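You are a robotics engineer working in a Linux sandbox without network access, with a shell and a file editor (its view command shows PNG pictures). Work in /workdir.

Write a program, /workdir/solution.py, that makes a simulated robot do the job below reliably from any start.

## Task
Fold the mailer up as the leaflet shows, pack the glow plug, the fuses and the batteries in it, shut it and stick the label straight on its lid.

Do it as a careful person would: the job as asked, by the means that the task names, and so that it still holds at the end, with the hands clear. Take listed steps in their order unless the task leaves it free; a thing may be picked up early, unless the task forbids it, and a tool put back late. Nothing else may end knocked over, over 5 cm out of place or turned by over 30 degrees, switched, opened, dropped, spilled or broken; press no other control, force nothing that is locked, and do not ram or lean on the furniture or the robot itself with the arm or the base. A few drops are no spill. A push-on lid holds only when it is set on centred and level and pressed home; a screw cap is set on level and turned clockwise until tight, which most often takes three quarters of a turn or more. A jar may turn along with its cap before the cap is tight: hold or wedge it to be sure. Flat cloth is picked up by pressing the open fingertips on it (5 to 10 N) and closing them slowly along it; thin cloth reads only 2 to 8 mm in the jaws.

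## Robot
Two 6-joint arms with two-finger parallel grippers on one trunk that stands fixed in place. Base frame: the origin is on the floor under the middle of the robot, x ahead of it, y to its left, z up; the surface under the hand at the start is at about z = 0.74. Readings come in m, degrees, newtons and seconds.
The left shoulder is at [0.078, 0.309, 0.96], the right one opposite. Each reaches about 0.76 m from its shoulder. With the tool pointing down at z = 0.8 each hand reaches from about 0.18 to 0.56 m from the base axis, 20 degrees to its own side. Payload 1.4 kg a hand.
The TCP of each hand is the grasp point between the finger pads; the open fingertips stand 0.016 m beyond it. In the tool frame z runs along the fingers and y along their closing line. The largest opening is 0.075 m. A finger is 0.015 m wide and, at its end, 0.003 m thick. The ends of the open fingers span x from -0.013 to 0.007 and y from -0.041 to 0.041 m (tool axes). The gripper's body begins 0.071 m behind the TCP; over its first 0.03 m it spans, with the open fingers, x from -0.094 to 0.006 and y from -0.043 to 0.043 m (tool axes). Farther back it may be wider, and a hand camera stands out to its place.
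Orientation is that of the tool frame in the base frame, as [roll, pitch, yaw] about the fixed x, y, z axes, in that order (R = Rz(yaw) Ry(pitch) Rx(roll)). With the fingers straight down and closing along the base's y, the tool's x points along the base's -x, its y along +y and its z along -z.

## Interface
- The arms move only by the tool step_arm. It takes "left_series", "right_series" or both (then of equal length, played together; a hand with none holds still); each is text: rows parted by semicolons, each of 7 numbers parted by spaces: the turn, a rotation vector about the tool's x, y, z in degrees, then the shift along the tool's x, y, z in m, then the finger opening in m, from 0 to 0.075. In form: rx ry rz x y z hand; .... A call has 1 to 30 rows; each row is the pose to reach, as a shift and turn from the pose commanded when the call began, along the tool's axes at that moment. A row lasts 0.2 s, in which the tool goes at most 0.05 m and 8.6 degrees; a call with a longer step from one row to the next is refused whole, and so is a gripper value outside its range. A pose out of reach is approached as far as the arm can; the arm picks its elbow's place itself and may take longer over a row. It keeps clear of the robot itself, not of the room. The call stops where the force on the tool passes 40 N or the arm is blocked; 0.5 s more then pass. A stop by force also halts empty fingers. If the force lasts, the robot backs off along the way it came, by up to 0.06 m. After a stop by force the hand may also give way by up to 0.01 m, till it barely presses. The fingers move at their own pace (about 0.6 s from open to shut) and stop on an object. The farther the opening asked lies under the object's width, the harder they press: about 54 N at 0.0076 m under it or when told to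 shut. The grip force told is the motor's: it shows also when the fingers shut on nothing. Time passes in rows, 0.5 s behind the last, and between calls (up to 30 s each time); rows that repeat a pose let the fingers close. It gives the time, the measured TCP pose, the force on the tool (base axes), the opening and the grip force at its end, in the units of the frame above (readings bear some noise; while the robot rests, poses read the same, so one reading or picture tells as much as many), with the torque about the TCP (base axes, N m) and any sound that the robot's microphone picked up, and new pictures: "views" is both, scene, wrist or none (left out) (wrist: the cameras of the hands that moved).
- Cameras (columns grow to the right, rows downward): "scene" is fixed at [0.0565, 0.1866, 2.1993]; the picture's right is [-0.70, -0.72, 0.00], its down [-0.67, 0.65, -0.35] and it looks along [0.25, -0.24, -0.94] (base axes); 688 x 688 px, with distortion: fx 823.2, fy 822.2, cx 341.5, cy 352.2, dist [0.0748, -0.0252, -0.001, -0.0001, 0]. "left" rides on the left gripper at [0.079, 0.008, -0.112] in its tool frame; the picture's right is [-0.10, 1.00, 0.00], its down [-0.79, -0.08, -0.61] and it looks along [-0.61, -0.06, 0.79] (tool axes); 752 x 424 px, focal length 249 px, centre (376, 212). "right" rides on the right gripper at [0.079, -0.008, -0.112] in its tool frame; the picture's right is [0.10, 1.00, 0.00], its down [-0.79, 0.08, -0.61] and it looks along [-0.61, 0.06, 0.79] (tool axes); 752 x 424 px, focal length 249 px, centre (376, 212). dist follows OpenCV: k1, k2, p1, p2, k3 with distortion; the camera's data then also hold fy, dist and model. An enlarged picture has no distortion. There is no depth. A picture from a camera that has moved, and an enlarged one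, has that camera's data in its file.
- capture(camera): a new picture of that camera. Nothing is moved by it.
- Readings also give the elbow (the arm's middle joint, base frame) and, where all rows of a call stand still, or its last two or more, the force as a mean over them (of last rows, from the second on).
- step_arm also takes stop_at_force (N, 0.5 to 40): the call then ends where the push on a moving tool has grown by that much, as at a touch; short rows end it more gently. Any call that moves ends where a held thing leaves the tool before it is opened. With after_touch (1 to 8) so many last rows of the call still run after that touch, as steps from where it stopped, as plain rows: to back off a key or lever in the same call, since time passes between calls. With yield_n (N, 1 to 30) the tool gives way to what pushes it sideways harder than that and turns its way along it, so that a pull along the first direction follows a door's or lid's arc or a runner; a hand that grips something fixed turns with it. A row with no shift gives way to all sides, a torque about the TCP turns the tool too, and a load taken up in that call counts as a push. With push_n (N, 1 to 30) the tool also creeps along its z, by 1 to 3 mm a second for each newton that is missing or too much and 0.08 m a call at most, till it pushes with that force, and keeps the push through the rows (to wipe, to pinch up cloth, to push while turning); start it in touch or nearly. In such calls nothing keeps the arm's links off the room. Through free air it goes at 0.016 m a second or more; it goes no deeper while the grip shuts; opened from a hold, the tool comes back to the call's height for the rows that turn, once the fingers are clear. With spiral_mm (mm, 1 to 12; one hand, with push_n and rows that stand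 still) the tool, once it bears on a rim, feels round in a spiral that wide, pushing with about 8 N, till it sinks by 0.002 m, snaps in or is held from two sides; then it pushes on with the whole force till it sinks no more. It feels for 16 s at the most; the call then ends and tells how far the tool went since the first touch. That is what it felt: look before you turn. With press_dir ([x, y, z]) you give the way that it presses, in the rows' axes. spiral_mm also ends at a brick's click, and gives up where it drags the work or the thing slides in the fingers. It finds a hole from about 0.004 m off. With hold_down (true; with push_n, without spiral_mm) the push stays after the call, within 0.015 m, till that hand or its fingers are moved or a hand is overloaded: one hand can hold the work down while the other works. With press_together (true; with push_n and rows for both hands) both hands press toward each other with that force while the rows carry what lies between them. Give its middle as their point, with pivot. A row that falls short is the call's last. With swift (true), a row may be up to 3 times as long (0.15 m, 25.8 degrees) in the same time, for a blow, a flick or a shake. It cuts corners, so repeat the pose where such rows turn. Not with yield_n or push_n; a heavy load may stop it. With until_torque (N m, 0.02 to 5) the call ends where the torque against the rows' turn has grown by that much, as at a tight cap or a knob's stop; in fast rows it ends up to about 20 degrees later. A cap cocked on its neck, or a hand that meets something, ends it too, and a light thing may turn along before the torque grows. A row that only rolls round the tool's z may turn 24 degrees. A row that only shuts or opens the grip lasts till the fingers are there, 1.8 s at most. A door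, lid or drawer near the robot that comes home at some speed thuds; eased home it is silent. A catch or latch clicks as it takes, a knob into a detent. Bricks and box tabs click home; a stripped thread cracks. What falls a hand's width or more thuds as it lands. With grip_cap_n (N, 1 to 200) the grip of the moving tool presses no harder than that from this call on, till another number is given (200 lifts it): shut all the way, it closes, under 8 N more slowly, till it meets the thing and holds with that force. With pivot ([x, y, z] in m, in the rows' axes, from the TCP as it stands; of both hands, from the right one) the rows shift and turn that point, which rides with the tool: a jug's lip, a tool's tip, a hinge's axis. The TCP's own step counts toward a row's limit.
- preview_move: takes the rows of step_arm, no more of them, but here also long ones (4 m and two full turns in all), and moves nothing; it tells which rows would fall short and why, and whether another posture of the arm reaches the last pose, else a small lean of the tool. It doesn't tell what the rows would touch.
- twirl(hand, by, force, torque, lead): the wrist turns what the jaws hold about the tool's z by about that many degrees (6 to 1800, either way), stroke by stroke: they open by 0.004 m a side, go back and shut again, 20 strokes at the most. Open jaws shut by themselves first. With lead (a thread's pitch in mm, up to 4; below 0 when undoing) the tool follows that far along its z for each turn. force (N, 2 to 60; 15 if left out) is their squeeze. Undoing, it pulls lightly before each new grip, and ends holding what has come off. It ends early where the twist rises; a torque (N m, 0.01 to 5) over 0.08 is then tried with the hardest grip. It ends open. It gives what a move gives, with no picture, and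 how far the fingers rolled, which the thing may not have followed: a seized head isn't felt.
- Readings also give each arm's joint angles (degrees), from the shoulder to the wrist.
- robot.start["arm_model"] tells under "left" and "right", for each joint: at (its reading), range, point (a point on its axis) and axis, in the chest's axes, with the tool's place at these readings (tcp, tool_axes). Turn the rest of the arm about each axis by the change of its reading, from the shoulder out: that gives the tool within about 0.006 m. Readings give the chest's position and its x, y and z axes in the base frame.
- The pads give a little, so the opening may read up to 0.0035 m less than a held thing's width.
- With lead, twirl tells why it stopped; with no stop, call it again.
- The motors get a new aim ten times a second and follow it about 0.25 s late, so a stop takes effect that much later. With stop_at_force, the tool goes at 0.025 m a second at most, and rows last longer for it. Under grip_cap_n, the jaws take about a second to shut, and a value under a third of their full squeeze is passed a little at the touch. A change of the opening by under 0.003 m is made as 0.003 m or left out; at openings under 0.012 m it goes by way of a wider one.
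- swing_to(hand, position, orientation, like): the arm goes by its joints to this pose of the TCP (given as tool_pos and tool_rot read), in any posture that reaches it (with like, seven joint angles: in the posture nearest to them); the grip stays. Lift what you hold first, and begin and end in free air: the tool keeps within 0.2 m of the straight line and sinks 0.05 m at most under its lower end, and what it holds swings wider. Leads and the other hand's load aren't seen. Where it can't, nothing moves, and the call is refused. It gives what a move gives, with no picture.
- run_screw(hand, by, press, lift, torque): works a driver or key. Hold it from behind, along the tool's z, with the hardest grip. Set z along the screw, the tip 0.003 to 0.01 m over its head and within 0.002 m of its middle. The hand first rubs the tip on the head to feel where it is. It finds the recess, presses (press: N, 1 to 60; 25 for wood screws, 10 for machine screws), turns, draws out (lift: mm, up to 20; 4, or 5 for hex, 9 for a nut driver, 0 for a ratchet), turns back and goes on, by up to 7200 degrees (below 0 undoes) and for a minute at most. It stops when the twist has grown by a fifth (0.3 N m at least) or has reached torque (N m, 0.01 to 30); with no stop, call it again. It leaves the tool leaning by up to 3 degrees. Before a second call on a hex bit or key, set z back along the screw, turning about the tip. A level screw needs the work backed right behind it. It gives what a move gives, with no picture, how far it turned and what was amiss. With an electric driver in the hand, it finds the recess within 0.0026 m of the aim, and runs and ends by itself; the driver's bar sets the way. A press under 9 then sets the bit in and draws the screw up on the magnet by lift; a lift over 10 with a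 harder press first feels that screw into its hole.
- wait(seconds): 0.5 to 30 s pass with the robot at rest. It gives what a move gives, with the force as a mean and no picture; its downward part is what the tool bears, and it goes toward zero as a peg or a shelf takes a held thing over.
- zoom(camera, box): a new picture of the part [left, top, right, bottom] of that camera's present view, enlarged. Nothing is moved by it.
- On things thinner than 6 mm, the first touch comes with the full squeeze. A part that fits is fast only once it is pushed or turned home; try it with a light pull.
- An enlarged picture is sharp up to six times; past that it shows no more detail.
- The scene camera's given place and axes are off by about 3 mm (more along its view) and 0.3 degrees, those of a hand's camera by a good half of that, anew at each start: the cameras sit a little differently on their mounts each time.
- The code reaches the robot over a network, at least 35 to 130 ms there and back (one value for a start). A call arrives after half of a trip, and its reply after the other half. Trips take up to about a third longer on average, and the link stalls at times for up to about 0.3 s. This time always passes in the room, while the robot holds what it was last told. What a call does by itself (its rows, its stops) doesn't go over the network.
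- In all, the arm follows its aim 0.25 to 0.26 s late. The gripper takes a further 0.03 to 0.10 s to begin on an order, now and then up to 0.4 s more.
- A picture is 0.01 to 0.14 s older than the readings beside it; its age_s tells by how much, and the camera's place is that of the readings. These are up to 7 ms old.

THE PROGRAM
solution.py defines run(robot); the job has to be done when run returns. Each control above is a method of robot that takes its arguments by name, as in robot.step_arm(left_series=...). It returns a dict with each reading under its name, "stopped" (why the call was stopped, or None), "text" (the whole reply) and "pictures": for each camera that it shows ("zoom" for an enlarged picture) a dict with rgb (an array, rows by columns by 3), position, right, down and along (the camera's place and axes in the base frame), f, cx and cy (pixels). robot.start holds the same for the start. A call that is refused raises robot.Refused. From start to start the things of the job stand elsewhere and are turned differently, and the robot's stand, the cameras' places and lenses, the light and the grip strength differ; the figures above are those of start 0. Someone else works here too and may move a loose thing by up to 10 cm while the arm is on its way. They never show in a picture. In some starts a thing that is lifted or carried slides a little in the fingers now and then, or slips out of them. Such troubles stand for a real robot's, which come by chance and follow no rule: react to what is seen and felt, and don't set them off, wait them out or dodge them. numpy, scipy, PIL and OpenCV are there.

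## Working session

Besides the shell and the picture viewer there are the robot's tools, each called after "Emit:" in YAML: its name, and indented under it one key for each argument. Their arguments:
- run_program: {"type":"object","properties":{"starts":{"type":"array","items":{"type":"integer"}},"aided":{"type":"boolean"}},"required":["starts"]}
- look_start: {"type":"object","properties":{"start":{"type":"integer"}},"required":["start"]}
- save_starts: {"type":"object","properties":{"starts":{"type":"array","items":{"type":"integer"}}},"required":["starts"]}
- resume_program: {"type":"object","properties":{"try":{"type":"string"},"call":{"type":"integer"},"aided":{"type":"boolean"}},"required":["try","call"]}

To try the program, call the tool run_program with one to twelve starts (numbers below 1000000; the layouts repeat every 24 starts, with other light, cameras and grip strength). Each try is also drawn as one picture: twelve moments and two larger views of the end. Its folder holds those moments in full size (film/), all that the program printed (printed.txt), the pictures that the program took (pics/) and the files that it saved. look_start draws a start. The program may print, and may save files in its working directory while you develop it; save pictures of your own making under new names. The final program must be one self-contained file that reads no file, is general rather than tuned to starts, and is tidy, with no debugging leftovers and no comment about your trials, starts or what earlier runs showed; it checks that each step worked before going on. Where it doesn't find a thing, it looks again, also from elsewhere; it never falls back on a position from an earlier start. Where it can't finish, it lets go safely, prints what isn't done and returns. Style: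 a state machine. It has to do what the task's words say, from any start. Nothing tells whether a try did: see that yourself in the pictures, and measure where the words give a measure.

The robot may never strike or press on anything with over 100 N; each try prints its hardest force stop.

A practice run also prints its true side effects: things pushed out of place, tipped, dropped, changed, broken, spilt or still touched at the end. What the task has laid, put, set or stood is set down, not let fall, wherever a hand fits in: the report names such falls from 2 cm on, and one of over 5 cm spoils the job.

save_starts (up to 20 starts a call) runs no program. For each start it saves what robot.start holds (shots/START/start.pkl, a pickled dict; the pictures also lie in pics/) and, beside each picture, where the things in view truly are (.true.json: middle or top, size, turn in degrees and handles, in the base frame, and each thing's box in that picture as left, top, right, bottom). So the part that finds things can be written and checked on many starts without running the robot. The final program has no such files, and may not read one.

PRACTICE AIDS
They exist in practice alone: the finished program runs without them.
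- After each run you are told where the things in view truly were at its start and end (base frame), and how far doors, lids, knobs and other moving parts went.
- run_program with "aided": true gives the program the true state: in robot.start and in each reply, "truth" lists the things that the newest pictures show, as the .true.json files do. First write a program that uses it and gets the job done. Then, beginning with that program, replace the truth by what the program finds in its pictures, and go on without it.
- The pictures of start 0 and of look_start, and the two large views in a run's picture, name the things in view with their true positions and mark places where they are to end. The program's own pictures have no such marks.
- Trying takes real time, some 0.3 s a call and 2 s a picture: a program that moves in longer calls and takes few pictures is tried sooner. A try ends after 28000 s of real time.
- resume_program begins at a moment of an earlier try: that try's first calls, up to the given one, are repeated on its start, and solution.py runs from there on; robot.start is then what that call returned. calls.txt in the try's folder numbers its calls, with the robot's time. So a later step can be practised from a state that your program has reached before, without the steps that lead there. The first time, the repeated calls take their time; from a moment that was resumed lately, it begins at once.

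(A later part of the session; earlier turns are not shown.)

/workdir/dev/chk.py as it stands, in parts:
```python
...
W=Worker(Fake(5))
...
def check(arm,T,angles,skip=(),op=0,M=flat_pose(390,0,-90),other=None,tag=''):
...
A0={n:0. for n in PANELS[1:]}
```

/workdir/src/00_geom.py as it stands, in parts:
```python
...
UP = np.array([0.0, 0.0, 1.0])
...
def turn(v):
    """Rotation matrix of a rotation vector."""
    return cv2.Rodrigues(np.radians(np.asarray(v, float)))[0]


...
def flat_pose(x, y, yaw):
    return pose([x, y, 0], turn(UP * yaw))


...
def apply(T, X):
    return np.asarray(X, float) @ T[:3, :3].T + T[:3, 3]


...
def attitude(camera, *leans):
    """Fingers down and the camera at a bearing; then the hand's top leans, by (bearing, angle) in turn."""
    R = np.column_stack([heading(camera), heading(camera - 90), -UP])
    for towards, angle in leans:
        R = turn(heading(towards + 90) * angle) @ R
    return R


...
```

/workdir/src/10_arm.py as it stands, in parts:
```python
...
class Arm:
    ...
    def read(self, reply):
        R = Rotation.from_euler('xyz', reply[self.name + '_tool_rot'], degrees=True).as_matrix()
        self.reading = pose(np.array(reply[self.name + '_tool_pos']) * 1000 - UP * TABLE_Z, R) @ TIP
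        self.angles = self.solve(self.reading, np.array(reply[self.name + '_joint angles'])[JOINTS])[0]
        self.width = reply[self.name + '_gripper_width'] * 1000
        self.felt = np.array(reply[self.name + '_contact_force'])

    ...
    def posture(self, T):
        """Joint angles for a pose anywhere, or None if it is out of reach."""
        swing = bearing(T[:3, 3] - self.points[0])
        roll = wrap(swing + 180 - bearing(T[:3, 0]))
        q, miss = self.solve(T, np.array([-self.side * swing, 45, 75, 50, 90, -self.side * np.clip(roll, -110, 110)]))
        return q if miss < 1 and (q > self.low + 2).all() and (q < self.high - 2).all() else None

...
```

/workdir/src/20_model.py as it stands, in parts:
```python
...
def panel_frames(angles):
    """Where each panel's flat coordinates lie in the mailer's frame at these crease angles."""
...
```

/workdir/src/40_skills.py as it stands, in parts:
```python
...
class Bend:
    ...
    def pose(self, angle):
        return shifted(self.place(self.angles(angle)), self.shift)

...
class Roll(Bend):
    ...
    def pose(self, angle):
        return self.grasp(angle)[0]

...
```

```bash
cd /workdir; cat src/30_vision.py src/60_job.py; cat dev/over.py dev/x3.py dev/mk.py dev/chk.py dev/lg.sh dev/off.py
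```

```text
# ---------------------------------------------------------------- pictures

class Picture:
    """One picture with its camera's data, and the colour measures that tell card from the rest."""

    def __init__(self, data, camera):
        self.camera = camera
        self.rgb = np.asarray(data['rgb'])
        self.size = np.array(self.rgb.shape[1::-1])
        self.focal = np.array([data['f'], data.get('fy', data['f'])])
        self.centre = np.array([data['cx'], data['cy']]) - 0.5
        self.distortion = data.get('dist')
        self.pose = pose(np.array(data['position']) * 1000 - UP * TABLE_Z,
                         rigid([data['right'], data['down'], data['along']]))
        self.log = np.log(cv2.GaussianBlur(self.rgb.astype(np.float32), (0, 0), 0.8) + 10)
        self.light = self.log.mean(2)
        self.warmth = self.log[..., 0] - self.log[..., 2]
        counts, edges = np.histogram(self.warmth[self.light > 4.2], np.arange(-0.4, 0.4, 0.02))
        self.card_warmth = edges[counts.argmax()] + 0.25
        self.dark = 3.8 if camera == 'scene' else np.median(self.light[300:380, 320:430]) + 0.35

    def pixels(self, X, C):
        """Where points appear to a camera whose pose, in the points' frame, is C."""
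        Y = (X - C[:3, 3]) @ C[:3, :3]
        x = Y[..., :2] / np.maximum(Y[..., 2:], 1)
        if self.distortion is not None:
            k1, k2, p1, p2, k3 = self.distortion
            r, a, b = np.minimum((x * x).sum(-1, keepdims=True), 1), x[..., :1], x[..., 1:]
            x = x * (1 + k1 * r + k2 * r ** 2 + k3 * r ** 3) + np.concatenate(
                [2 * p1 * a * b + p2 * (r + 2 * a * a), p1 * (r + 2 * b * b) + 2 * p2 * a * b], -1)
        return x * self.focal + self.centre

    def is_card(self):
        green = (self.log[..., 0] - self.log[..., 1]) / np.maximum(self.warmth, 0.01)
        return (self.warmth > self.card_warmth) & (self.warmth < self.card_warmth + 0.75) & (green < 0.6) & (self.light > 3.8)

    def shows(self, U, border=3):
        return ((U > border) & (U < self.size - 1 - border)).all(-1)

    @staticmethod
    def sample(layer, U):
        return map_coordinates(layer, [U[..., 1], U[..., 0]], order=1, mode='nearest')


def edge_places(angles, chosen, faces):
    """Edge samples in the mailer's frame, on the given faces of the card, and their panels' axes."""
    frames = panel_frames(angles)
    F = np.array([frames[name] for name in PANELS])[EDGE_PANEL[chosen]]
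    local = EDGE_POINT[chosen] + np.outer(faces, UP * HALF)
    return np.einsum('nij,nj->ni', F[:, :3, :3], local) + F[:, :3, 3], F[:, :3, :3]


def edges_in_view(picture, C, angles):
    """The edge samples a camera sees: number, face, pixel, outward normal, and whether no card lies behind."""
    eye, frames = C[:3, 3], panel_frames(angles)
    X, R = edge_places(angles, slice(None), np.zeros(len(EDGE_PANEL)))
    distance = np.linalg.norm(eye - X, axis=1)
    facing = ((eye - X) * R[:, :, 2]).sum(1) / distance
    faces = np.sign(facing)
    X = X + faces[:, None] * HALF * R[:, :, 2]
    U = picture.pixels(X, C)
    along = picture.pixels(X + np.einsum('nij,nj->ni', R, EDGE_TANGENT), C) - U
    out = picture.pixels(X + np.einsum('nij,nj->ni', R, EDGE_OUT), C) - U
    length = np.linalg.norm(along, axis=1) + 1e-9
    N = np.c_[along[:, 1], -along[:, 0]] / length[:, None]
    N *= np.sign((N * out).sum(1))[:, None]
    folded = np.array([abs(angles.get(name, 0)) > 35 for name in PANELS])[EDGE_PANEL]
    seen = np.flatnonzero(((X - eye) @ C[:3, 2] > 25) & picture.shows(U) & (abs(facing) > 0.08)
                          & (length * distance > 0.25 * picture.focal[0]) & (folded | ~EDGE_IS_CREASE))
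    seen = seen[(1 - card_met(frames, eye, X[seen], EDGE_PANEL[seen])[0]) * distance[seen] < 1.5]
    beyond = X[seen] + (N[seen] @ C[:3, :2].T) * (3.5 + distance[seen, None] / picture.focal[0])
    return seen, faces[seen], U[seen], N[seen], card_met(frames, eye, beyond)[1] < 0


def edge_candidates(picture, U, N, rim, reach):
    """Along each normal: where edges lie, how strong they are, and whether a hand hides the place."""
    s = np.arange(-reach - 1.5, reach + 1.6, 0.5)
    line = U[:, None] + s[None, :, None] * N[:, None]
    warmth, light = picture.sample(picture.warmth, line), picture.sample(picture.light, line)
    card = (warmth > picture.card_warmth) & (light > 3.4)
    rim_step = (warmth[:, :-4] - warmth[:, 4:]) * card[:, :-4]
    inner_step = 2 * abs(light[:, :-4] - light[:, 4:]) * card[:, :-4]
    step = np.where(rim[:, None], rim_step, inner_step)
    before, middle, after = step[:, :-2], step[:, 1:-1], step[:, 2:]
    peak = (middle >= before) & (middle > after) & (middle > 0.12)
    place = s[3:-3] + 0.25 * (before - after) / np.minimum(before - 2 * middle + after, -1e-6)
    hidden = ((light < picture.dark) & ~card)[:, abs(s) < 4].any(1)
    return np.where(peak, place, 0), peak * np.minimum(middle / 0.25, 1), hidden


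class View:
    """A picture and the pose that its camera is thought to have in the mailer's frame."""

    def __init__(self, picture, C):
        self.picture, self.C = picture, C
        self.pivot = np.zeros(3) if picture.camera == 'scene' else C[:3, 3] + 150 * C[:3, 2]

    def nudged(self, x):
        R = turn(x[3:6])
        return pose(self.pivot + R @ (self.C[:3, 3] - self.pivot) + x[:3], R @ self.C[:3, :3])

    def nudge_to(self, C):
        D = C @ inv(self.C)
        return np.r_[apply(D, self.pivot) - self.pivot, turn_of(D[:3, :3])]


class EdgeFit:
    """Fits the cameras' poses in the mailer's frame, and the loose creases' angles, to the edges in pictures."""

    def __init__(self, views, spread, angles, loose, nudges, reaches):
        self.views, self.first_angles, self.loose, self.n = views, angles, list(loose), len(spread)
        self.x = np.r_[nudges, np.zeros(len(loose))]
        self.prior = np.diag(np.r_[np.zeros(self.n), [1 / loose[name] ** 2 for name in self.loose]])
        self.prior[:self.n, :self.n] = np.linalg.inv(spread)
        for reach in reaches:
            self.improve(reach)
        self.angles = self.angles_at(self.x[self.n:])
        self.merit = self.matched - self.missed - self.x @ self.prior @ self.x

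    def angles_at(self, changes):
        return {**self.first_angles, **{name: self.first_angles[name] + c for name, c in zip(self.loose, changes)}}

    def evidence(self, number, reach):
        """For the edges in one view: their Jacobian, which are rims, and what the picture has near them."""
        view, columns = self.views[number], np.r_[6 * number:6 * number + 6, self.n:len(self.x)]
        x = self.x[columns]
        edges = edges_in_view(view.picture, view.nudged(x), self.angles_at(x[6:]))
        seen, faces, U, N, rim = [part[edges[-1] | (reach <= 12)] for part in edges]

        def offsets(x):
            X = edge_places(self.angles_at(x[6:]), seen, faces)[0]
            return ((view.picture.pixels(X, view.nudged(x)) - U) * N).sum(1)

        J = np.zeros((len(seen), len(self.x)))
        J[:, columns] = slope(offsets, x)
        return (J, rim, *edge_candidates(view.picture, U, N, rim, reach), U, np.full(len(U), number))

    def improve(self, reach):
        parts = zip(*[self.evidence(number, reach) for number in range(len(self.views))])
        J, rim, place, strength, hidden, U, number = map(np.concatenate, parts)
        change, each = np.zeros(len(self.x)), np.arange(len(J))
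        for scale in reach * np.array([0.7, 0.5, 0.4, 0.3, 0.3]):
            score = strength / (1 + ((place - (J @ change)[:, None]) / scale) ** 2) ** 2
            best = score.argmax(1)
            weight = score[each, best] * np.where(rim, 1, 0.5) / (4 * scale ** 2 + 1)
            H = J.T @ (J * weight[:, None]) + self.prior
            change = np.linalg.solve(H, J.T @ (weight * place[each, best]) - self.prior @ self.x)
        self.x = self.x + change
        self.covariance = np.linalg.inv(H)
        good = (strength[each, best] > 0) & (abs(place[each, best] - J @ change) < 1.5)
        self.matched, self.missed = int(good.sum()), int((~good & ~hidden & rim).sum())
        self.marks = U, good, rim, hidden, number


# ---------------------------------------------------------------- what is known

UNSURE = 10     # a crease's doubt from which on any angle is tried for it


class Tracker:
    """A Kalman filter on the arms' joint offsets, the cameras' mounts and the mailer's place; and its creases."""

    OFFSETS = {'left': slice(0, 6), 'right': slice(9, 15)}
    MOUNTS = {'left': slice(6, 9), 'right': slice(15, 18)}
    SCENE, PLACE = slice(18, 24), slice(24, 27)
    UNMODELLED = np.array([1.0, 1.0, 1.0, 0.25, 0.25, 0.25])

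    def __init__(self, rig):
        self.rig = rig
        self.x = np.zeros(27)
        arm = [1.2, 1.2, 1.5, 2.0, 2.0, 2.0, 1.0, 1.0, 1.0]
        self.P = np.diag(arm + arm + [3, 3, 5, 0.3, 0.3, 0.3] + [100, 100, 30]) ** 2
        self.angles = {name: 0.0 for name in PANELS[1:]}
        self.doubt = {name: 0.0 for name in PANELS[1:]}
        self.postures = {name: arm.angles for name, arm in rig.arms.items()}

    @property
    def M(self):
        return flat_pose(*self.x[self.PLACE])

    def place(self, x, y, yaw, shift=10, twist=3):
        """The mailer is now about here."""
        self.x[self.PLACE] = x, y, yaw
        self.P[self.PLACE, :] = self.P[:, self.PLACE] = 0
        self.disturb(shift, twist)

    def disturb(self, shift, twist):
        self.P[self.PLACE, self.PLACE] += np.diag([shift, shift, twist]) ** 2

    def camera(self, picture, x=None):
        """The true pose of the camera that has just taken this picture."""
        x = self.x if x is None else x
        if picture.camera == 'scene':
            error = x[self.SCENE]
            return picture.pose @ pose(error[:3], turn(error[3:]))
        arm = self.rig.arms[picture.camera]
        mount = inv(arm.forward(arm.angles)) @ picture.pose
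        return arm.true_pose(x[self.OFFSETS[arm.name]]) @ mount @ pose(x[self.MOUNTS[arm.name]])

    def search(self, picture, middle, span, twist):
        """The place (x, y, yaw) within these bounds at which the mailer's shape covers the most card."""
        C = self.camera(picture)
        frames = panel_frames(self.angles)
        X, R = edge_places(self.angles, slice(None, None, 5), np.zeros(len(EDGE_PANEL[::5])))
        out = np.einsum('nij,nj->ni', R, EDGE_OUT[::5])
        bare = card_met(frames, apply(inv(self.M), C[:3, 3]), X + 12 * out)[1] < 0
        points = np.vstack([X - 12 * out, (X + 12 * out)[bare]])
        weights = np.r_[np.ones(len(X)), -np.ones(bare.sum())]
        card = np.where(picture.is_card(), 1, -0.4).astype(np.float32)

        def best(middle, span, twist, step):
            blur = 0.4 * step * picture.focal[0] / np.linalg.norm(C[:3, 3] - [*middle[:2], 0])
            layer = cv2.copyMakeBorder(cv2.GaussianBlur(card, (0, 0), blur), 1, 1, 1, 1, cv2.BORDER_CONSTANT, 0)
            steps = np.arange(-span, span + 1, step)
            places = np.array([(middle[0] + x, middle[1] + y, 0) for x in steps for y in steps])
            found = []
            for yaw in middle[2] + np.arange(-twist, twist + 1, step / 2):
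                U = picture.pixels(places[:, None] + points @ turn(UP * yaw).T, C)
                U = np.clip(U + 1.5, 0, picture.size + 1).astype(int)
                scores = layer[U[..., 1], U[..., 0]] @ weights
                found.append((scores.max(), *places[scores.argmax(), :2], yaw))
            return sorted(found, reverse=True)

        return max(best(rough[1:], 18, 9, 6)[0] for rough in best(middle, span, twist, 20)[:5])[1:]

    def expect(self, angles, doubt):
        """These creases have been bent, to about these angles."""
        self.angles.update(angles)
        self.doubt.update({name: max(doubt, self.doubt[name]) for name in angles})

    def observe(self, *pictures):
        """Fits the mailer to pictures just taken, and tells whether it was there."""
        for name in [picture.camera for picture in pictures if picture.camera in HANDS]:
            now, joints = self.rig.arms[name].angles, self.OFFSETS[name]
            moved, self.postures[name] = abs(now - self.postures[name]), now
            self.P[joints, joints] += np.diag(np.minimum(0.1 + 0.012 * moved + 0.008 * moved.max(), 0.9) ** 2)

        def relative(picture, x):
            return inv(flat_pose(*x[self.PLACE])) @ self.camera(picture, x)

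        views = [View(picture, relative(picture, self.x)) for picture in pictures]
        J = slope(lambda x: np.concatenate([view.nudge_to(relative(view.picture, x)) for view in views]), self.x)
        spread = J @ self.P @ J.T + np.diag(np.tile(self.UNMODELLED, len(views)) ** 2)
        loose = {name: doubt for name, doubt in self.doubt.items() if doubt > 1.5}
        fit = max((EdgeFit(views, spread, self.angles, loose, np.zeros(len(J)), reaches + [8, 5, 3, 3])
                   for reaches in ([12], [40, 30, 20, 12])), key=lambda f: f.merit)
        for name in [name for name in loose if loose[name] >= UNSURE]:
            for angle in np.arange(0, 111, 10):
                if abs(angle - fit.angles[name]) > 5:
                    other = EdgeFit(views, spread, {**fit.angles, name: angle}, loose, fit.x[:fit.n], [8, 8, 5, 3, 3])
                    fit = other if other.merit > fit.merit + 8 else fit
        self.last_fit = fit
        if fit.matched < 50 or fit.missed > 0.6 * fit.matched:
            return False
        gain = self.P @ J.T @ np.linalg.inv(spread)
        self.x = self.x + gain @ fit.x[:fit.n]
        self.P = self.P - gain @ (spread - fit.covariance[:fit.n, :fit.n]) @ gain.T
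        self.angles.update(fit.angles)
        for name, variance in zip(loose, fit.covariance.diagonal()[fit.n:]):
            self.doubt[name] = min(loose[name], 3 * variance ** 0.5 + 0.2 * loose[name])
        for name, arm in self.rig.arms.items():
            change = self.x[self.OFFSETS[name]] - arm.offset
            arm.offset, arm.aim = arm.offset + change, arm.aim + change
        return True


# ---------------------------------------------------------------- the job

LIFTED = 6      # from this angle on, fingers get under a panel's edge
UPRIGHT = 66    # a wall or an ear that stays at this angle is folded


class Job(Worker):
    """The state machine. Each state does one thing, looks at the result and names the next state."""

    def survey(self):
        pictures = {name: Picture(data, name) for name, data in self.rig.robot.start['pictures'].items()}
        self.mailer.place(450, 0, 0)
        self.mailer.place(*self.mailer.search(pictures['scene'], (450, 0, 0), 200, 180), 6, 3)
        self.mailer.observe(pictures['scene'])
        self.mailer.observe(pictures['left'], pictures['right'])
        for arm in self.rig.arms.values():
            self.rig.swing_to(arm, pose([330, 250 * arm.side, 170], attitude(150 * arm.side)))
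        return 'loosen_ends'

    def sideways(self):
        """With the lid to one side: the hand at the front wall, the one at the lid, their place and their camera."""
< truncated lines 289-319 >
...rns the lid away from the robot."""
        goal = flat_pose(400, 0, -90)
        distance, angle = gap(self.mailer.M, goal)
        if distance < 25 and angle < 8:
            return 'fold_ears'
        self.carry(goal)
        return 'turn_round'

    def hands(self, sign):
        """With the lid away from the robot: the hand on the side of this sign, and the other one."""
        return (self.right, self.left) if sign > 0 else (self.left, self.right)

    def set_back(self):
        """Bends the back wall on until it stays upright."""
        if self.angles['back'] > UPRIGHT:
            return 'fold_ears'
        sign = 1 if self.mailer.M[1, 3] < 30 else -1
        arm, holder = self.hands(sign)
        self.fold(arm, hook_bend(self.angles, sign), 141, holder, standing(leaning(10, 25, -sign), -sign * 172, 0, CARD))
        return 'set_back'

    @staticmethod
    def on_base(sign):
        return standing(leaning(32, 12, sign), sign * 35, -2, CARD)

    def fold_ears(self):
        for ear in ('right back ear', 'right front ear', 'left back ear', 'left front ear'):
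            if self.angles[ear] < UPRIGHT:
                sign = AWAY[ear][0]
                arm, holder = self.hands(sign)
                self.fold(arm, ear_bend(self.angles, ear), 150, holder, self.on_base(-sign))
                return 'fold_ears'
        return 'roll_sides'

    def roll_sides(self):
        for side, sign in (('right', 1), ('left', -1)):
            outer, top, inner = (side + part for part in (' outer', ' top', ' inner'))
            if self.angles[outer] + self.angles[top] + self.angles[inner] > 255:
                continue
            arm, holder = self.hands(sign)
            if room_under(inner, self.angles, leaning(0, 0, sign)) < 9:
                bend = edge_bend(self.angles, outer, inner, 0, leaning(0, 1, sign), 0, 2.5, 13, {top: 36, inner: 16})
                bend.easing = (2, 30)
                self.fold(arm, bend, 17, holder, self.on_base(-sign))
            else:
                self.roll(arm, Roll(self.angles, side), holder, self.on_base(-sign))
            return 'roll_sides'
        return 'done'


# ======== DEV OVERLAY
import os, io, time, pickle, base64, zlib, traceback
np.set_printoptions(precision=1, suppress=True, linewidth=200)
DEV = type('D', (), {})()
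DEV.log = None; DEV.n = 0; DEV.t = 0; DEV.truth = {}; DEV.live = {}; DEV.k = 0; DEV.worker = None; DEV.trace = 0; DEV.pics = True; DEV.more = 0
def LOG(*a):
    if DEV.log is None: DEV.log = open('log.txt', 'w')
    print('%5.1f' % DEV.t, *[('%.1f' % x if isinstance(x, (float, np.floating)) else x) for x in a], file=DEV.log, flush=True)
def start_number():
    import re
    return int(re.findall(r'start(\d+)', os.getcwd())[-1])
def variant(): return start_number() // 24
def short(n): return ''.join(w[0].upper() if w in ('left', 'right') else w[:2] for w in n.split()).replace('frea', 'F').replace('baea', 'B')
TN = {'front': 'front wall', 'back': 'back wall', 'lid': 'lid', 'flap': 'tuck flap'}
for _s in ('left ', 'right '):
    TN.update({_s + 'front ear': _s + 'front ear', _s + 'back ear': _s + 'back ear', _s + 'outer': _s + 'outer wall', _s + 'top': _s + 'wall top', _s + 'inner': _s + 'inner wall', _s + 'wing': _s + 'lid wing'})
def true_angles(): return {n: DEV.live['mailer ' + TN[n]]['now'] for n in PANELS[1:] if 'mailer ' + TN[n] in DEV.live}
def fmt(a, lim=1.9): return ' '.join('%s=%.0f' % (short(n), v) for n, v in a.items() if abs(v) > lim)
def true_place():
    m = DEV.live.get('mailer')
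    return '' if m is None else '@%.0f,%.0f,%.0f t%.0f' % (m['centre'][0] * 1000, m['centre'][1] * 1000, m['yaw'], m['tilt'])
class Proxy:
    def __init__(s, r): s.r = r; s.start = r.start; s.note(r.start)
    def note(s, x):
        DEV.t = x.get('t', DEV.t)
        if x.get('truth') is not None:
            DEV.live = {t['name']: t for t in x['truth']}; DEV.truth.update(DEV.live)
    def __getattr__(s, n):
        def f(**k):
            x = getattr(s.r, n)(**k); DEV.n += 1; s.note(x)
            if x.get('stopped'): LOG('STOPPED', x['stopped'])
            for line in x.get('text', '').split('\n'):
                if any(w in line.lower() for w in ('sound', 'heard', 'click', 'thud', 'microph')): LOG('TEXT', line[:200])
            return x
        return f
def hull(opening):
    P = [finger_points(opening)[::7]]; w = 46 + opening * .32
    P.append([(x, y, z) for x in np.linspace(-95, 5, 9) for y in np.linspace(-w, w, 8) for z in (-87, -106)])
    P.append([(-45 + 30 * cos(a), 30 * sin(a), z) for a in range(0, 360, 30) for z in range(-110, -240, -15)])
    P.append([(x, y, z) for x in range(0, 101, 14) for y in (-22, 0, 22) for z in (-124, -150)])
    return np.vstack(P)
def card_gap(X, angles):
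    best = (999, '')
    for n, F in panel_frames(angles).items():
        Y = apply(inv(F), X); d = np.hypot(np.maximum(outside(OUTLINE[n], Y), 0), Y[:, 2]).min() - HALF
        best = min(best, (d, n))
    return best
def REP(tag, *arms):
    w = DEV.worker; o = []
    for a in arms:
        o += [a.name[0], w.where(a)[:3, 3], 'aim', (inv(w.mailer.M) @ a.forward(a.aim))[:3, 3], 'F', w.mailer.M[:3, :3].T @ a.felt] + (['w', a.width] if a.width > 1 else [])
    LOG(tag, *o, '|', fmt(true_angles()), true_place())
def SNAP(r=170, p=None):
    w = DEV.worker
    if not DEV.pics: return
    pic = DEV.scene; p = w.mailer.M[:3, 3] + UP * 40 if p is None else p
    u = pic.pixels(p, pic.pose); r = r * pic.focal[0] / np.linalg.norm(p - pic.pose[:3, 3])
    w.rig.robot.zoom(camera='scene', box=[int(max(0, u[0] - r)), int(max(0, u[1] - r)), int(min(688, u[0] + r)), int(min(688, u[1] + r))])
_observe = Tracker.observe
def observe(self, *pictures):
    if not getattr(DEV, 'dry', 0):
        os.makedirs('obs', exist_ok=True); b = io.BytesIO(); self.rig.heard = self.rig.heard[-3000:]
        Pk(b).dump((self, [({k: getattr(p, k) for k in ('camera', 'focal', 'centre', 'distortion', 'pose')}, cv2.imencode('.png', p.rgb)[1]) for p in pictures], DEV.live))
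        open('obs/%03d.pkl' % (DEV.k + 1), 'wb').write(b.getvalue())
    before = self.x[24:].copy(); A = dict(self.angles); t0 = time.time(); ok = _observe(self, *pictures); f = self.last_fit; DEV.k += 1
    for p in pictures:
        if p.camera == 'scene': DEV.scene = Picture.__new__(Picture); DEV.scene.__dict__ = {k: getattr(p, k) for k in ('pose', 'focal', 'centre', 'distortion')}
    T = true_angles(); d = self.x[24:] - before
    LOG('  see%d' % DEV.k, ''.join(p.camera[0] for p in pictures), 'ok' if ok else 'FAIL', '%d/%d' % (f.matched, f.missed), 'd%.0f,%.0f,%.0f' % tuple(d), *([f.x[:f.n], time.time() - t0] if DEV.more else []),
        *['%s=%.0f(%s)' % (short(n), f.angles[n], '%.0f' % T[n] if n in T else '') for n in A if abs(f.angles[n] - A[n]) > 2 or abs(f.angles[n] - T.get(n, f.angles[n])) > 3])
    os.makedirs('fit', exist_ok=True); cv2.imwrite('fit/%03d.jpg' % DEV.k, drawfit(pictures, f))
    return ok
def drawfit(pictures, f):
    I = [p.rgb[..., ::-1].copy() for p in pictures]
    for u, g, s, h, n in zip(*f.marks): cv2.circle(I[n], tuple(np.round(u).astype(int).tolist()), 1, ((0, 255, 0) if s else (255, 200, 0)) if g else ((128, 128, 128) if h else (0, 0, 255) if s else (255, 0, 255)), -1)
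    return np.hstack([cv2.resize(i, (i.shape[1] * I[0].shape[0] // i.shape[0], I[0].shape[0])) for i in I])
Tracker.observe = observe
_play = Rig.play
def play(self, *paths, **options):
    from scipy.spatial import cKDTree
    w = DEV.worker; n = max(len(p.rows) for p in paths); worst = [(999, 0), (999, 0, ''), (999, 0)]
    for p in paths: p.dwell(n - len(p.rows))
    for i in range(n):
        H = {a.name: apply(a.forward(a.aim), hull(a.opening)) for a in self.arms.values()}
        for p in paths:
            H[p.arm.name] = X = apply(p.arm.forward(p.rows[i][0]), hull(p.rows[i][2]))
            body = X[hull(p.rows[i][2])[:, 2] < -45]; d, name = card_gap(apply(inv(w.mailer.M), body), w.mailer.angles)
            worst[1] = min(worst[1], (d, i, p.arm.name[0] + ':' + name), (body[:, 2].min(), i, 'table'))
            low = X[X[:, 2] < 190]
            if len(low): worst[2] = min(worst[2], (low[:, 0].min(), i))
        H = {a.name: apply(a.command, hull(a.opening)) for a in self.arms.values()}
        for p in paths:
            q, f = p.rows[i][:2]; H[p.arm.name] = apply(p.arm.forward(q - p.arm.offset + (SERVO_GIVE + GEAR_GIVE) * p.arm.torques(q, f)), hull(p.rows[i][2]))
        worst[0] = min(worst[0], (cKDTree(H['left']).query(H['right'])[0].min(), i))
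    if worst[0][0] < 30: LOG('   !hands %.0f row %d/%d' % (*worst[0], n))
    if worst[1][0] < 4: LOG('   !card %.0f row %d %s' % worst[1], n)
    if worst[2][0] < 175: LOG('   !shelf %.0f row %d' % worst[2])
    if not DEV.trace: return _play(self, *paths, **options)
    first, step = DEV.trace; DEV.trace = 0; first = first % n
    cuts = sorted({0, n, *range(first, n, step)})
    for a, b in zip(cuts, cuts[1:]):
        part = []
        for p in paths:
            q = Path(p.arm); q.rows = p.rows[a:b]; part.append(q)
        _play(self, *part, **options); REP('    r%d' % b, *[p.arm for p in paths])
Rig.play = play
class Pk(pickle.Pickler):
    def persistent_id(s, o):
        if isinstance(o, type) and globals().get(o.__name__) is o and o.__name__ != 'Rotation': return ('c', o.__name__)
        if isinstance(o, Proxy): return ('robot',)
        if type(o).__name__ == 'EdgeFit': return ('none',)
class Un(pickle.Unpickler):
    def persistent_load(s, p): return globals()[p[1]] if p[0] == 'c' else DEV.robot if p[0] == 'robot' else None
def SAVE(name):
    DEV.worker.rig.heard = ''
    b = io.BytesIO(); Pk(b).dump((name, DEV.worker, DEV.n, DEV.k, DEV.scene.__dict__, DEV.truth))
    open('state_%d_%d_%s.pkl' % (start_number(), round(DEV.t * 10), name), 'wb').write(b.getvalue()); LOG('== SAVED', name, 'call', DEV.n)
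STATES = {}
def begin(robot, make):
    """returns (worker, name of the saved state or None)"""
    DEV.robot = Proxy(robot)
    if DEV.t > 0.5:
        key = min((k for k in STATES if k[0] == start_number()), key=lambda k: abs(k[1] - DEV.t * 10))
        name, DEV.worker, DEV.n, DEV.k, sc, tr = Un(io.BytesIO(zlib.decompress(base64.b64decode(STATES[key])))).load()
        DEV.scene = Picture.__new__(Picture); DEV.scene.__dict__ = sc; DEV.truth = {**tr, **DEV.truth}; LOG('resumed', key, name)
        return DEV.worker, name
    DEV.worker = make(DEV.robot)
    return DEV.worker, None
def run(robot):
    try: experiment(robot)
    except Exception: LOG('TRACE', [(f.name, f.lineno) for f in traceback.extract_tb(__import__('sys').exc_info()[2])], traceback.format_exc().strip().split('\n')[-1]); print(traceback.format_exc()[-120:])
def drive(w,state,stop=(),limit=40,cheat=False):
    n=0;last=None;same=0
    while state not in stop and n<limit:
        t=DEV.n;new=getattr(w,state)()
        if DEV.n>t:
            n+=1;same=same+1 if state==last else 0;last=state
            if cheat and not getattr(DEV,'dry',0): w.angles.update(true_angles())
            LOG('--',state,'|',fmt(w.angles));SNAP();SAVE('%s%d'%(new,same))
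            if same>DEV.same: break
        state=new
DEV.same=3
def experiment(robot):
    w,name=begin(robot,Job);DEV.more=0
    drive(w,name.rstrip('0123456789') if name else 'survey',('done',),cheat=True)
# usage: mk.py exp.py [run:statename ...]   builds solution.py from src + overlay + exp, embedding saved states
import sys,glob,zlib,base64,os
s=''.join(open(f).read() for f in sorted(glob.glob('/workdir/src/*.py')))
if len(sys.argv)>1:
    s+=open('/workdir/dev/over.py').read()+open('/workdir/dev/'+sys.argv[1]).read()
    for a in sys.argv[2:]:
        r,n=a.split(':')
        for f in sorted(glob.glob('/workdir/runs/%s_*/state_*_%s.pkl'%(r.zfill(3),n))):
            _,st,t,_=os.path.basename(f).split('_',3);d=os.path.dirname(f)
            s+='STATES[(%s,%s)]=%r\n'%(st,t,base64.b64encode(zlib.compress(open(f,'rb').read())))
            print(os.path.basename(d),os.path.basename(f),[l.strip() for l in open(d+'/log.txt') if 'SAVED '+n+' ' in l and abs(float(l.split()[0])*10-int(t))<1])
open('/workdir/solution.py','w').write(s);compile(s,'solution.py','exec')
exec(open('/workdir/dev/off.py').read())
W=Worker(Fake(5))
def gaps(X,angles):
    o={}
    for n,F in panel_frames(angles).items():
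        Y=apply(inv(F),X);o[n]=np.hypot(np.maximum(outside(OUTLINE[n],Y),0),Y[:,2]).min()-HALF
    return o
def dense(op):
    w=46+op*.32
    P=[finger_points(op),hull(op),[(x,y,z) for x in np.linspace(-95,5,21) for y in np.linspace(-w,w,15) for z in (-87,-97,-106)]]
    return np.vstack(P)
def check(arm,T,angles,skip=(),op=0,M=flat_pose(390,0,-90),other=None,tag=''):
    X=apply(T,dense(op));g=gaps(X,angles);g=sorted((round(v),short(n)) for n,v in g.items() if n not in skip)[:3]
    body=gaps(X[dense(op)[:,2]<-60],angles);b=min((round(v),short(n)) for n,v in body.items())
    ok=''.join('.x'[arm.posture(pose(d)@M@T) is None] for d in [(0,0,0),(50,0,0),(-30,0,0),(0,70,0),(0,-70,0)])
    Xw=apply(M,X);low=Xw[Xw[:,2]<190];h=''
    if other is not None:
        from scipy.spatial import cKDTree
        h='hands %.0f'%cKDTree(X).query(apply(other,hull(0)))[0].min()
    print(tag,T[:3,3].round(),g,'body',b,ok,'z%.0f x%.0f'%(X[:,2].min(),low[:,0].min() if len(low) else 999),h)
A0={n:0. for n in PANELS[1:]}
#!/bin/bash
# lg.sh RUNDIRGLOB [from time] : compact log
grep -v -e SAVED -e ' hold ' /workdir/runs/$1/log.txt | awk -v t=${2:-0} '($1+0>=t)||($1!~/^[0-9]/)' | sed -e 's/ aim \[[^]]*\]//g' -e 's/  */ /g' -e 's/\[ /[/g' | cut -c1-${3:-200}
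import glob,json,pickle,time,sys
for f in sorted(glob.glob('/workdir/src/*.py')): exec(compile(open(f).read(),f,'exec'))
np.set_printoptions(precision=1,suppress=True,linewidth=200)
class Fake:
    def __init__(s,n): s.start=pickle.load(open('/workdir/shots/%d/start.pkl'%n,'rb'))
def truth(n):
    d={}
    for f in glob.glob('/workdir/shots/%d/pics/*.true.json'%n):
        for t in json.load(open(f))['things']: d[t['name']]=t
    return d
import io
class Un(pickle.Unpickler):
    def persistent_load(s,p): return globals().get(p[1],Worker) if p[0]=='c' else None
def obs(f):
    k,L,live=Un(open(f,'rb')).load();P=[]
    for d,png in L:
        C=d['pose'];P.append(Picture(dict(rgb=cv2.imdecode(png,1),f=d['focal'][0],fy=d['focal'][1],cx=d['centre'][0]+.5,cy=d['centre'][1]+.5,dist=d['distortion'],position=(C[:3,3]+UP*TABLE_Z)/1000,right=C[:3,0],down=C[:3,1],along=C[:3,2]),d['camera']))
    return k,P,live
_o=open('/workdir/dev/over.py').read()
for _a,_b in (('def drawfit','Tracker.observe = observe'),('def hull','def REP'),('def short','def true_angles')): exec(_o[_o.index(_a):_o.index(_b)])
def tile(ims,cols,w,name='/workdir/dev/a.png'):
    ims=[cv2.resize(i,(w,int(w*ims[0].shape[0]/ims[0].shape[1])),interpolation=cv2.INTER_AREA) for i in ims];ims+=[ims[0]*0]*(-len(ims)%cols)
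    cv2.imwrite(name,np.vstack([np.hstack(ims[i:i+cols]) for i in range(0,len(ims),cols)]))
```

View /workdir/start0/pics/000_scene.png

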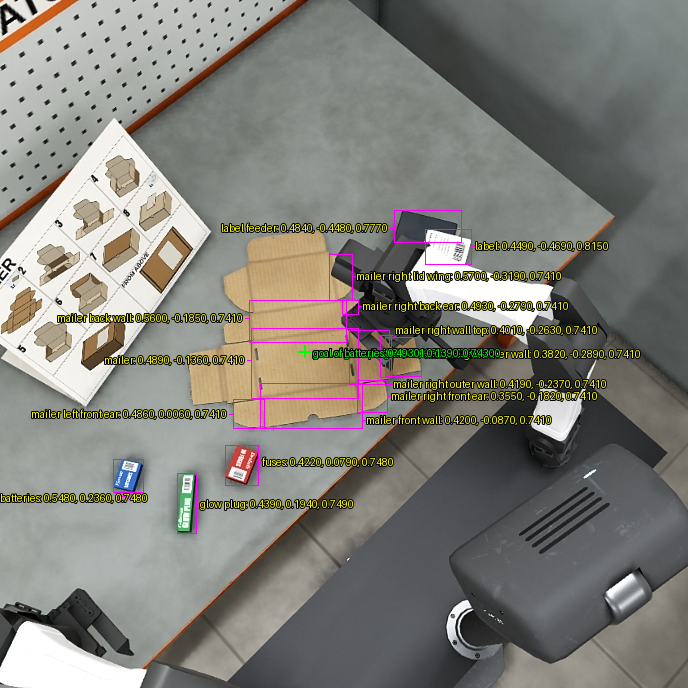

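```bash
cd /workdir; sed -n 18,52p src/60_job.py; ls runs | tail -8; dev/lg.sh '027*' 0 220 | tail -60
```

```text
        for arm in self.rig.arms.values():
            self.rig.swing_to(arm, pose([330, 250 * arm.side, 170], attitude(150 * arm.side)))
        return 'loosen_ends'

    def sideways(self):
        """With the lid to one side: the hand at the front wall, the one at the lid, their place and their camera."""
        if self.mailer.M[0, 0] < 0:
            return self.left, self.right, 35, 0
        return self.right, self.left, -35, 180

    def loosen_ends(self):
        """Bends the flap and the front wall a little, so that fingers get under them."""
        at_front, at_lid, x, camera = self.sideways()
        if self.angles['flap'] < LIFTED:
            bend = edge_bend(self.angles, 'flap', 'flap', x, attitude(camera, (90, 1)), 0, 6, 14)
            self.fold(at_lid, bend, 42, at_front, standing(attitude(camera, (-90, 28)), x, 165, CARD))
        elif self.angles['front'] < LIFTED:
            bend = edge_bend(self.angles, 'front', 'front', x, attitude(camera, (-90, 1)), 0, 6.5, 14)
            self.fold(at_front, bend, 40, at_lid, standing(attitude(camera, (90, 35)), x, 35, CARD))
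        else:
            return 'raise_walls'
        return 'loosen_ends'

    def raise_walls(self):
        at_front, at_lid, x, camera = self.sideways()
        if self.angles['back'] < 60:
            bend = edge_bend(self.angles, 'back', 'flap', 1.5 * x, attitude(camera, (90, 35)), 22, 1.3, 0.7, {'lid': 12, 'flap': 4})
            self.fold(at_lid, bend, 131, at_front, standing(attitude(camera, (-90, 50)), 0, -46, CARD))
        elif self.angles['front'] < UPRIGHT:
            bend = edge_bend(self.angles, 'front', 'front', x, attitude(camera, (-90, 45)), 16, 5, 2)
            self.fold(at_front, bend, 142, at_lid, standing(attitude(camera, (90, 10)), x, 13, CARD))
        else:
            return 'turn_round'
        return 'raise_walls'

022_start20
022_start44
023_start20
023_start44
024_start44
025_start44
026_start44
027_start44
238.9 resumed (44, 2372) fold_ears4
241.2 see25 lr ok 738/81 d0,0,0 LB=80(82)
246.6 touch right outer [-1.3 -6.2 3.3] F [11.8 -4.2 5.1]
249.5 stroke 19/17 off 18 push 2.5 out 0.0 r [160.1 -3.4 70.1] F [-0.1 -0.5 -1.4] | fr=67 ba=58 RF=87 RB=85 Rto=6 Rin=15 LF=90 LB=82 @415,-3,-91 t0
253.9 see26 lr ok 742/81 d0,-0,0 Rou=0(0) Rto=17(5) Rin=-3(11)
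253.9 -- roll_sides | fr=67 ba=58 li=3 fl=15 RF=88 RB=83 Rto=5 Rin=11 LF=90 LB=82
258.1 see27 lr ok 801/98 d0,0,0
263.2 touch right outer [13.2 -6.9 1.5] F [14.8 -8. 14.6]
263.2 !card 2 row 24 r:right front ear 26
264.6 r2 r [198.7 -1.5 35.7] F [2.2 -1.3 -2.2] | fr=67 ba=58 RF=87 Rou=4 Rto=13 Rin=24 LF=90 LB=82 @416,-4,-91 t0
265.5 r4 r [167.3 -1.3 75.6] F [0.6 0.1 -3.3] | fr=67 ba=58 RF=87 RB=85 Rou=24 Rto=19 Rin=32 LF=90 LB=82 @416,-4,-91 t0
266.5 r6 r [135.3 -1. 96.9] F [0.9 -1.1 -2. ] | fr=67 ba=58 RF=87 RB=85 Rou=46 Rto=20 Rin=32 LF=90 LB=82 @416,-4,-91 t0
267.5 r8 r [98.2 -3.1 104.6] F [2.1 -3.6 2.5] | fr=67 ba=58 RF=87 RB=85 Rou=71 Rto=18 Rin=30 LF=90 LB=82 @416,-4,-91 t0
268.5 r10 r [70.3 -2.7 100.7] F [2.4 -2.3 1.9] | fr=67 ba=58 RF=88 RB=88 Rou=87 Rto=18 Rin=31 LF=90 LB=82 @416,-4,-91 t0
269.6 r12 r [79.9 -0.9 94.2] F [-0.1 0.2 3.5] w 26.1 | fr=67 ba=58 RF=89 RB=88 Rou=88 Rto=17 Rin=30 LF=90 LB=82 @416,-4,-91 t0
270.6 r14 r [73.2 -2.1 86.6] F [1.8 -0.8 5.9] w 39.0 | fr=67 ba=58 RF=98 RB=96 Rou=93 Rto=19 Rin=30 LF=90 LB=82 @416,-4,-91 t0
271.6 r16 r [64.3 -0.9 78.2] F [2. -3.3 10.5] w 50.7 | fr=64 ba=57 RF=139 RB=126 Rou=105 Rto=14 Rin=25 LF=90 LB=82 @416,-4,-91 t0
272.6 r18 r [64.1 0.6 57.7] F [4.4 -4.1 6.3] w 55.0 | fr=63 ba=56 RF=149 RB=135 Rou=108 Rto=24 Rin=39 LF=90 LB=82 @416,-4,-91 t0
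273.5 r20 r [61.3 1.3 51. ] F [5.5 -5. 7.1] w 47.6 | fr=55 ba=54 RF=155 RB=153 Rou=115 Rto=31 Rin=43 LF=90 LB=82 @417,-4,-91 t0
274.6 r22 r [62.8 2. 45.1] F [4.6 -5. 9. ] w 39.0 | fr=52 ba=51 RF=158 RB=156 Rou=118 Rto=47 Rin=48 LF=90 LB=82 @417,-4,-91 t0
276.1 r24 r [66.3 2.9 43.4] F [5.1 -6.6 11.7] w 28.1 | fr=49 ba=48 RF=160 RB=160 Rou=119 Rto=61 Rin=54 LF=90 LB=82 @417,-4,-91 t0
277.1 r26 r [68.3 4.9 44.3] F [0.3 -4.5 10.6] w 25.4 | fr=49 ba=48 RF=160 RB=160 Rou=119 Rto=62 Rin=54 LF=90 LB=82 @417,-4,-91 t0
277.1 !card 2 row 0 r:right front ear 4
278.7 squeezed r [68.4 5. 44.6] F [0.3 -3.4 10.9] w 25.7 | fr=49 ba=48 RF=160 RB=160 Rou=119 Rto=62 Rin=54 LF=90 LB=82 @417,-4,-91 t0
280.1 opened r [67.5 7.9 44.1] F [0. -2.4 7.3] w 30.8 | fr=49 ba=48 RF=154 RB=154 Rou=118 Rto=60 Rin=49 LF=90 LB=82 @417,-4,-91 t0
282.2 STOPPED stopped in row 6 (right hand): the held thing left the tool; the commanded pose is now the measured one
282.2 TRACE [('run', 1310), ('experiment', 1325), ('drive', 1315), ('roll_sides', 1176), ('roll', 1038), ('withdraw', 964), ('play', 1278), ('play', 323)] <run_path>.Trouble: stopped in row 6 (right hand): the held thing
```

```bash
cd /workdir
cat > dev/t12.py <<'E'
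exec(open('/workdir/dev/chk.py').read())
def on_ears(angles,sign,lean,yaw=0,d=10,x=136):
    F=panel_frames(angles);side='right ' if sign>0 else 'left '
    y=np.interp(x,[118,142.5],[111,97])
    a,b=apply(F[side+'front ear'],(sign*x,-y,0)),apply(F[side+'back ear'],(sign*x,y,0))
    R=turn(UP*yaw)@attitude(90+90*sign,(90-90*sign,lean))
    return pose((a+b)/2-R@[-6-d,0,-d],R),b[1]-a[1]-5
for wf,wb in ((67,58),(80,75),(92,92)):
  A=dict(A0,front=wf,back=wb,lid=3,flap=15);A.update({s+e:86 for s in('left ','right ') for e in('front ear','back ear')})
  for lean in (30,45):
    for yaw in (-10,0,10):
      T,o=on_ears(A,-1,lean,yaw)
      check(W.left,T,A,('left front ear','left back ear'),o,M=flat_pose(410,0,-90),tag='w%d lean%d yaw%d o%d'%(wf,lean,yaw,o))
      q=W.left.posture(flat_pose(410,0,-90)@T)
      if wf==92: print(q)
print(W.left.low,W.left.high)
E
python3 dev/t12.py
```

```text
w67 lean30 yaw-10 o67 [-75.   1.  61.] [(36, 'Lwi'), (41, 'ba'), (42, 'fr')] body (36, 'Lwi') ..... z58 x352 
w67 lean30 yaw0 o67 [-74.   5.  61.] [(41, 'ba'), (43, 'fr'), (44, 'li')] body (48, 'LB') ....x z58 x347 
w67 lean30 yaw10 o67 [-75.   8.  61.] [(40, 'ba'), (42, 'fr'), (43, 'Lwi')] body (46, 'LF') xxx.x z58 x328 
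w67 lean45 yaw-10 o67 [-75.   2.  66.] [(32, 'Lwi'), (40, 'ba'), (42, 'li')] body (32, 'Lwi') ..... z48 x355 
w67 lean45 yaw0 o67 [-75.   5.  66.] [(42, 'ba'), (43, 'fr'), (44, 'li')] body (46, 'Lin') ....x z48 x347 
w67 lean45 yaw10 o67 [-75.   8.  66.] [(41, 'fr'), (42, 'ba'), (44, 'li')] body (44, 'LF') xxx.x z48 x327 
w80 lean30 yaw-10 o37 [-75.  -1.  54.] [(13, 'Lwi'), (30, 'li'), (41, 'ba')] body (13, 'Lwi') ..... z51 x359 
w80 lean30 yaw0 o37 [-74.   2.  54.] [(23, 'Lwi'), (40, 'li'), (42, 'ba')] body (23, 'Lwi') ....x z51 x354 
w80 lean30 yaw10 o37 [-75.   6.  54.] [(29, 'Lwi'), (39, 'fr'), (40, 'ba')] body (29, 'Lwi') xxx.x z51 x335 
w80 lean45 yaw-10 o37 [-75.  -1.  59.] [(13, 'Lwi'), (38, 'Lin'), (40, 'ba')] body (13, 'Lwi') ..... z41 x362 
w80 lean45 yaw0 o37 [-75.   2.  59.] [(23, 'Lwi'), (38, 'Lin'), (42, 'ba')] body (23, 'Lwi') ....x z41 x354 
w80 lean45 yaw10 o37 [-75.   6.  59.] [(33, 'Lwi'), (38, 'Lin'), (40, 'fr')] body (33, 'Lwi') xxx.x z41 x334 
w92 lean30 yaw-10 o13 [-75.  -3.  43.] [(-1, 'Lwi'), (9, 'fl'), (21, 'li')] body (-1, 'Lwi') ..... z40 x364 
[ 14.7  40.3 105.4  31.5  60.1  95.5]
w92 lean30 yaw0 o13 [-74.  -0.  43.] [(-1, 'Lwi'), (6, 'fl'), (24, 'li')] body (-1, 'Lwi') ....x z40 x360 
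[ 15.2  36.3 113.4  21.7  61.2 107.5]
w92 lean30 yaw10 o13 [-75.   3.  43.] [(2, 'Lwi'), (3, 'fl'), (23, 'li')] body (2, 'Lwi') xxx.x z40 x340 
None
w92 lean45 yaw-10 o13 [-75.  -3.  48.] [(-1, 'Lwi'), (15, 'fl'), (28, 'Lin')] body (-1, 'Lwi') ..... z31 x367 
[ 10.1  45.7 105.2  29.   45.   90.1]
w92 lean45 yaw0 o13 [-75.  -0.  48.] [(0, 'Lwi'), (18, 'fl'), (28, 'Lin')] body (0, 'Lwi') ....x z31 x360 
[ 10.4  40.7 116.4  12.7  45.9 104.6]
w92 lean45 yaw10 o13 [-75.   3.  48.] [(10, 'Lwi'), (22, 'fl'), (28, 'Lin')] body (10, 'Lwi') xxx.x z31 x339 
None
[-148.  -88.    2.  -88.    2. -118.] [173. 118. 175.  88. 178. 118.]
```

```bash
cd /workdir; cat > dev/t12.py <<'E'
exec(open('/workdir/dev/chk.py').read())
def on_ears(angles,sign,lean,fw,yaw=0,d=6,x=136):
    F=panel_frames(angles);side='right ' if sign>0 else 'left '
    y=np.interp(x,[118,142.5],[111,97])
    a,b=apply(F[side+'front ear'],(sign*x,-y,0)),apply(F[side+'back ear'],(sign*x,y,0))
    R=turn(UP*yaw)@attitude(90+90*sign,(-90,fw),(90-90*sign,lean))
    return pose((a+b)/2-R@[-6-d,0,-d],R),b[1]-a[1]-5
for wf,wb in ((92,92),):
  A=dict(A0,front=wf,back=wb,lid=3,flap=15);A.update({s+e:86 for s in('left ','right ') for e in('front ear','back ear')})
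  for lean in (25,45,55):
   for fw in (0,10,18):
    for yaw in (-10,0):
      T,o=on_ears(A,-1,lean,fw,yaw)
      q=W.left.posture(flat_pose(410,0,-90)@T)
      check(W.left,T,A,('left front ear','left back ear'),o,M=flat_pose(410,0,-90),tag='lean%d fw%d yaw%d o%d J6 %s'%(lean,fw,yaw,o,None if q is None else q[5].round()))
E
python3 dev/t12.py
```

```text
lean25 fw0 yaw-10 o13 J6 96.0 [-80.  -2.  44.] [(-1, 'Lwi'), (9, 'fl'), (20, 'li')] body (-1, 'Lwi') ..... z41 x364 
lean25 fw0 yaw0 o13 J6 108.0 [-80.  -0.  44.] [(-1, 'Lwi'), (4, 'fl'), (24, 'li')] body (-1, 'Lwi') ....x z41 x360 
lean25 fw10 yaw-10 o13 J6 102.0 [-80.  -1.  44.] [(5, 'Lwi'), (27, 'li'), (33, 'fr')] body (5, 'Lwi') ..... z40 x348 
lean25 fw10 yaw0 o13 J6 113.0 [-80.   1.  44.] [(11, 'Lwi'), (29, 'fl'), (31, 'fr')] body (11, 'Lwi') ....x z40 x343 
lean25 fw18 yaw-10 o13 J6 106.0 [-80.  -0.  44.] [(17, 'Lwi'), (28, 'fr'), (36, 'ba')] body (17, 'Lwi') ....x z39 x336 
lean25 fw18 yaw0 o13 J6 None [-80.   2.  44.] [(24, 'Lwi'), (24, 'fr'), (36, 'ba')] body (24, 'Lwi') x.x.x z39 x322 
lean45 fw0 yaw-10 o13 J6 89.0 [-81.  -2.  48.] [(-1, 'Lwi'), (20, 'fl'), (28, 'Lin')] body (-1, 'Lwi') ..... z31 x368 
lean45 fw0 yaw0 o13 J6 103.0 [-80.  -0.  48.] [(6, 'Lwi'), (23, 'fl'), (28, 'Lin')] body (6, 'Lwi') ....x z31 x360 
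lean45 fw10 yaw-10 o13 J6 99.0 [-81.  -1.  48.] [(6, 'Lwi'), (24, 'Lin'), (35, 'fr')] body (6, 'Lwi') ..... z26 x353 
lean45 fw10 yaw0 o13 J6 114.0 [-81.   1.  48.] [(17, 'Lwi'), (24, 'Lin'), (33, 'fr')] body (17, 'Lwi') ....x z26 x342 
lean45 fw18 yaw-10 o13 J6 107.0 [-81.  -0.  48.] [(19, 'Lin'), (19, 'Lwi'), (29, 'fr')] body (19, 'Lin') ....x z22 x340 
lean45 fw18 yaw0 o13 J6 None [-81.   2.  48.] [(19, 'Lin'), (28, 'fr'), (29, 'Lto')] body (19, 'Lin') xxx.x z22 x312 
lean55 fw0 yaw-10 o13 J6 85.0 [-82.  -2.  50.] [(9, 'Lwi'), (10, 'Lin'), (23, 'Lto')] body (9, 'Lwi') ..... z13 x370 
lean55 fw0 yaw0 o13 J6 102.0 [-81.   0.  50.] [(10, 'Lin'), (17, 'Lwi'), (26, 'Lto')] body (10, 'Lin') ....x z13 x360 
lean55 fw10 yaw-10 o13 J6 99.0 [-81.  -1.  50.] [(7, 'Lin'), (17, 'Lwi'), (23, 'Lto')] body (7, 'Lin') ..... z9 x355 
lean55 fw10 yaw0 o13 J6 None [-81.   1.  50.] [(7, 'Lin'), (21, 'Lto'), (24, 'Lou')] body (7, 'Lin') x.x.x z9 x342 
lean55 fw18 yaw-10 o13 J6 110.0 [-82.  -0.  50.] [(3, 'Lin'), (19, 'Lto'), (23, 'Lou')] body (3, 'Lin') ....x z6 x342 
lean55 fw18 yaw0 o13 J6 None [-82.   2.  50.] [(3, 'Lin'), (16, 'Lto'), (20, 'Lou')] body (3, 'Lin') xxx.x z6 x312 
```

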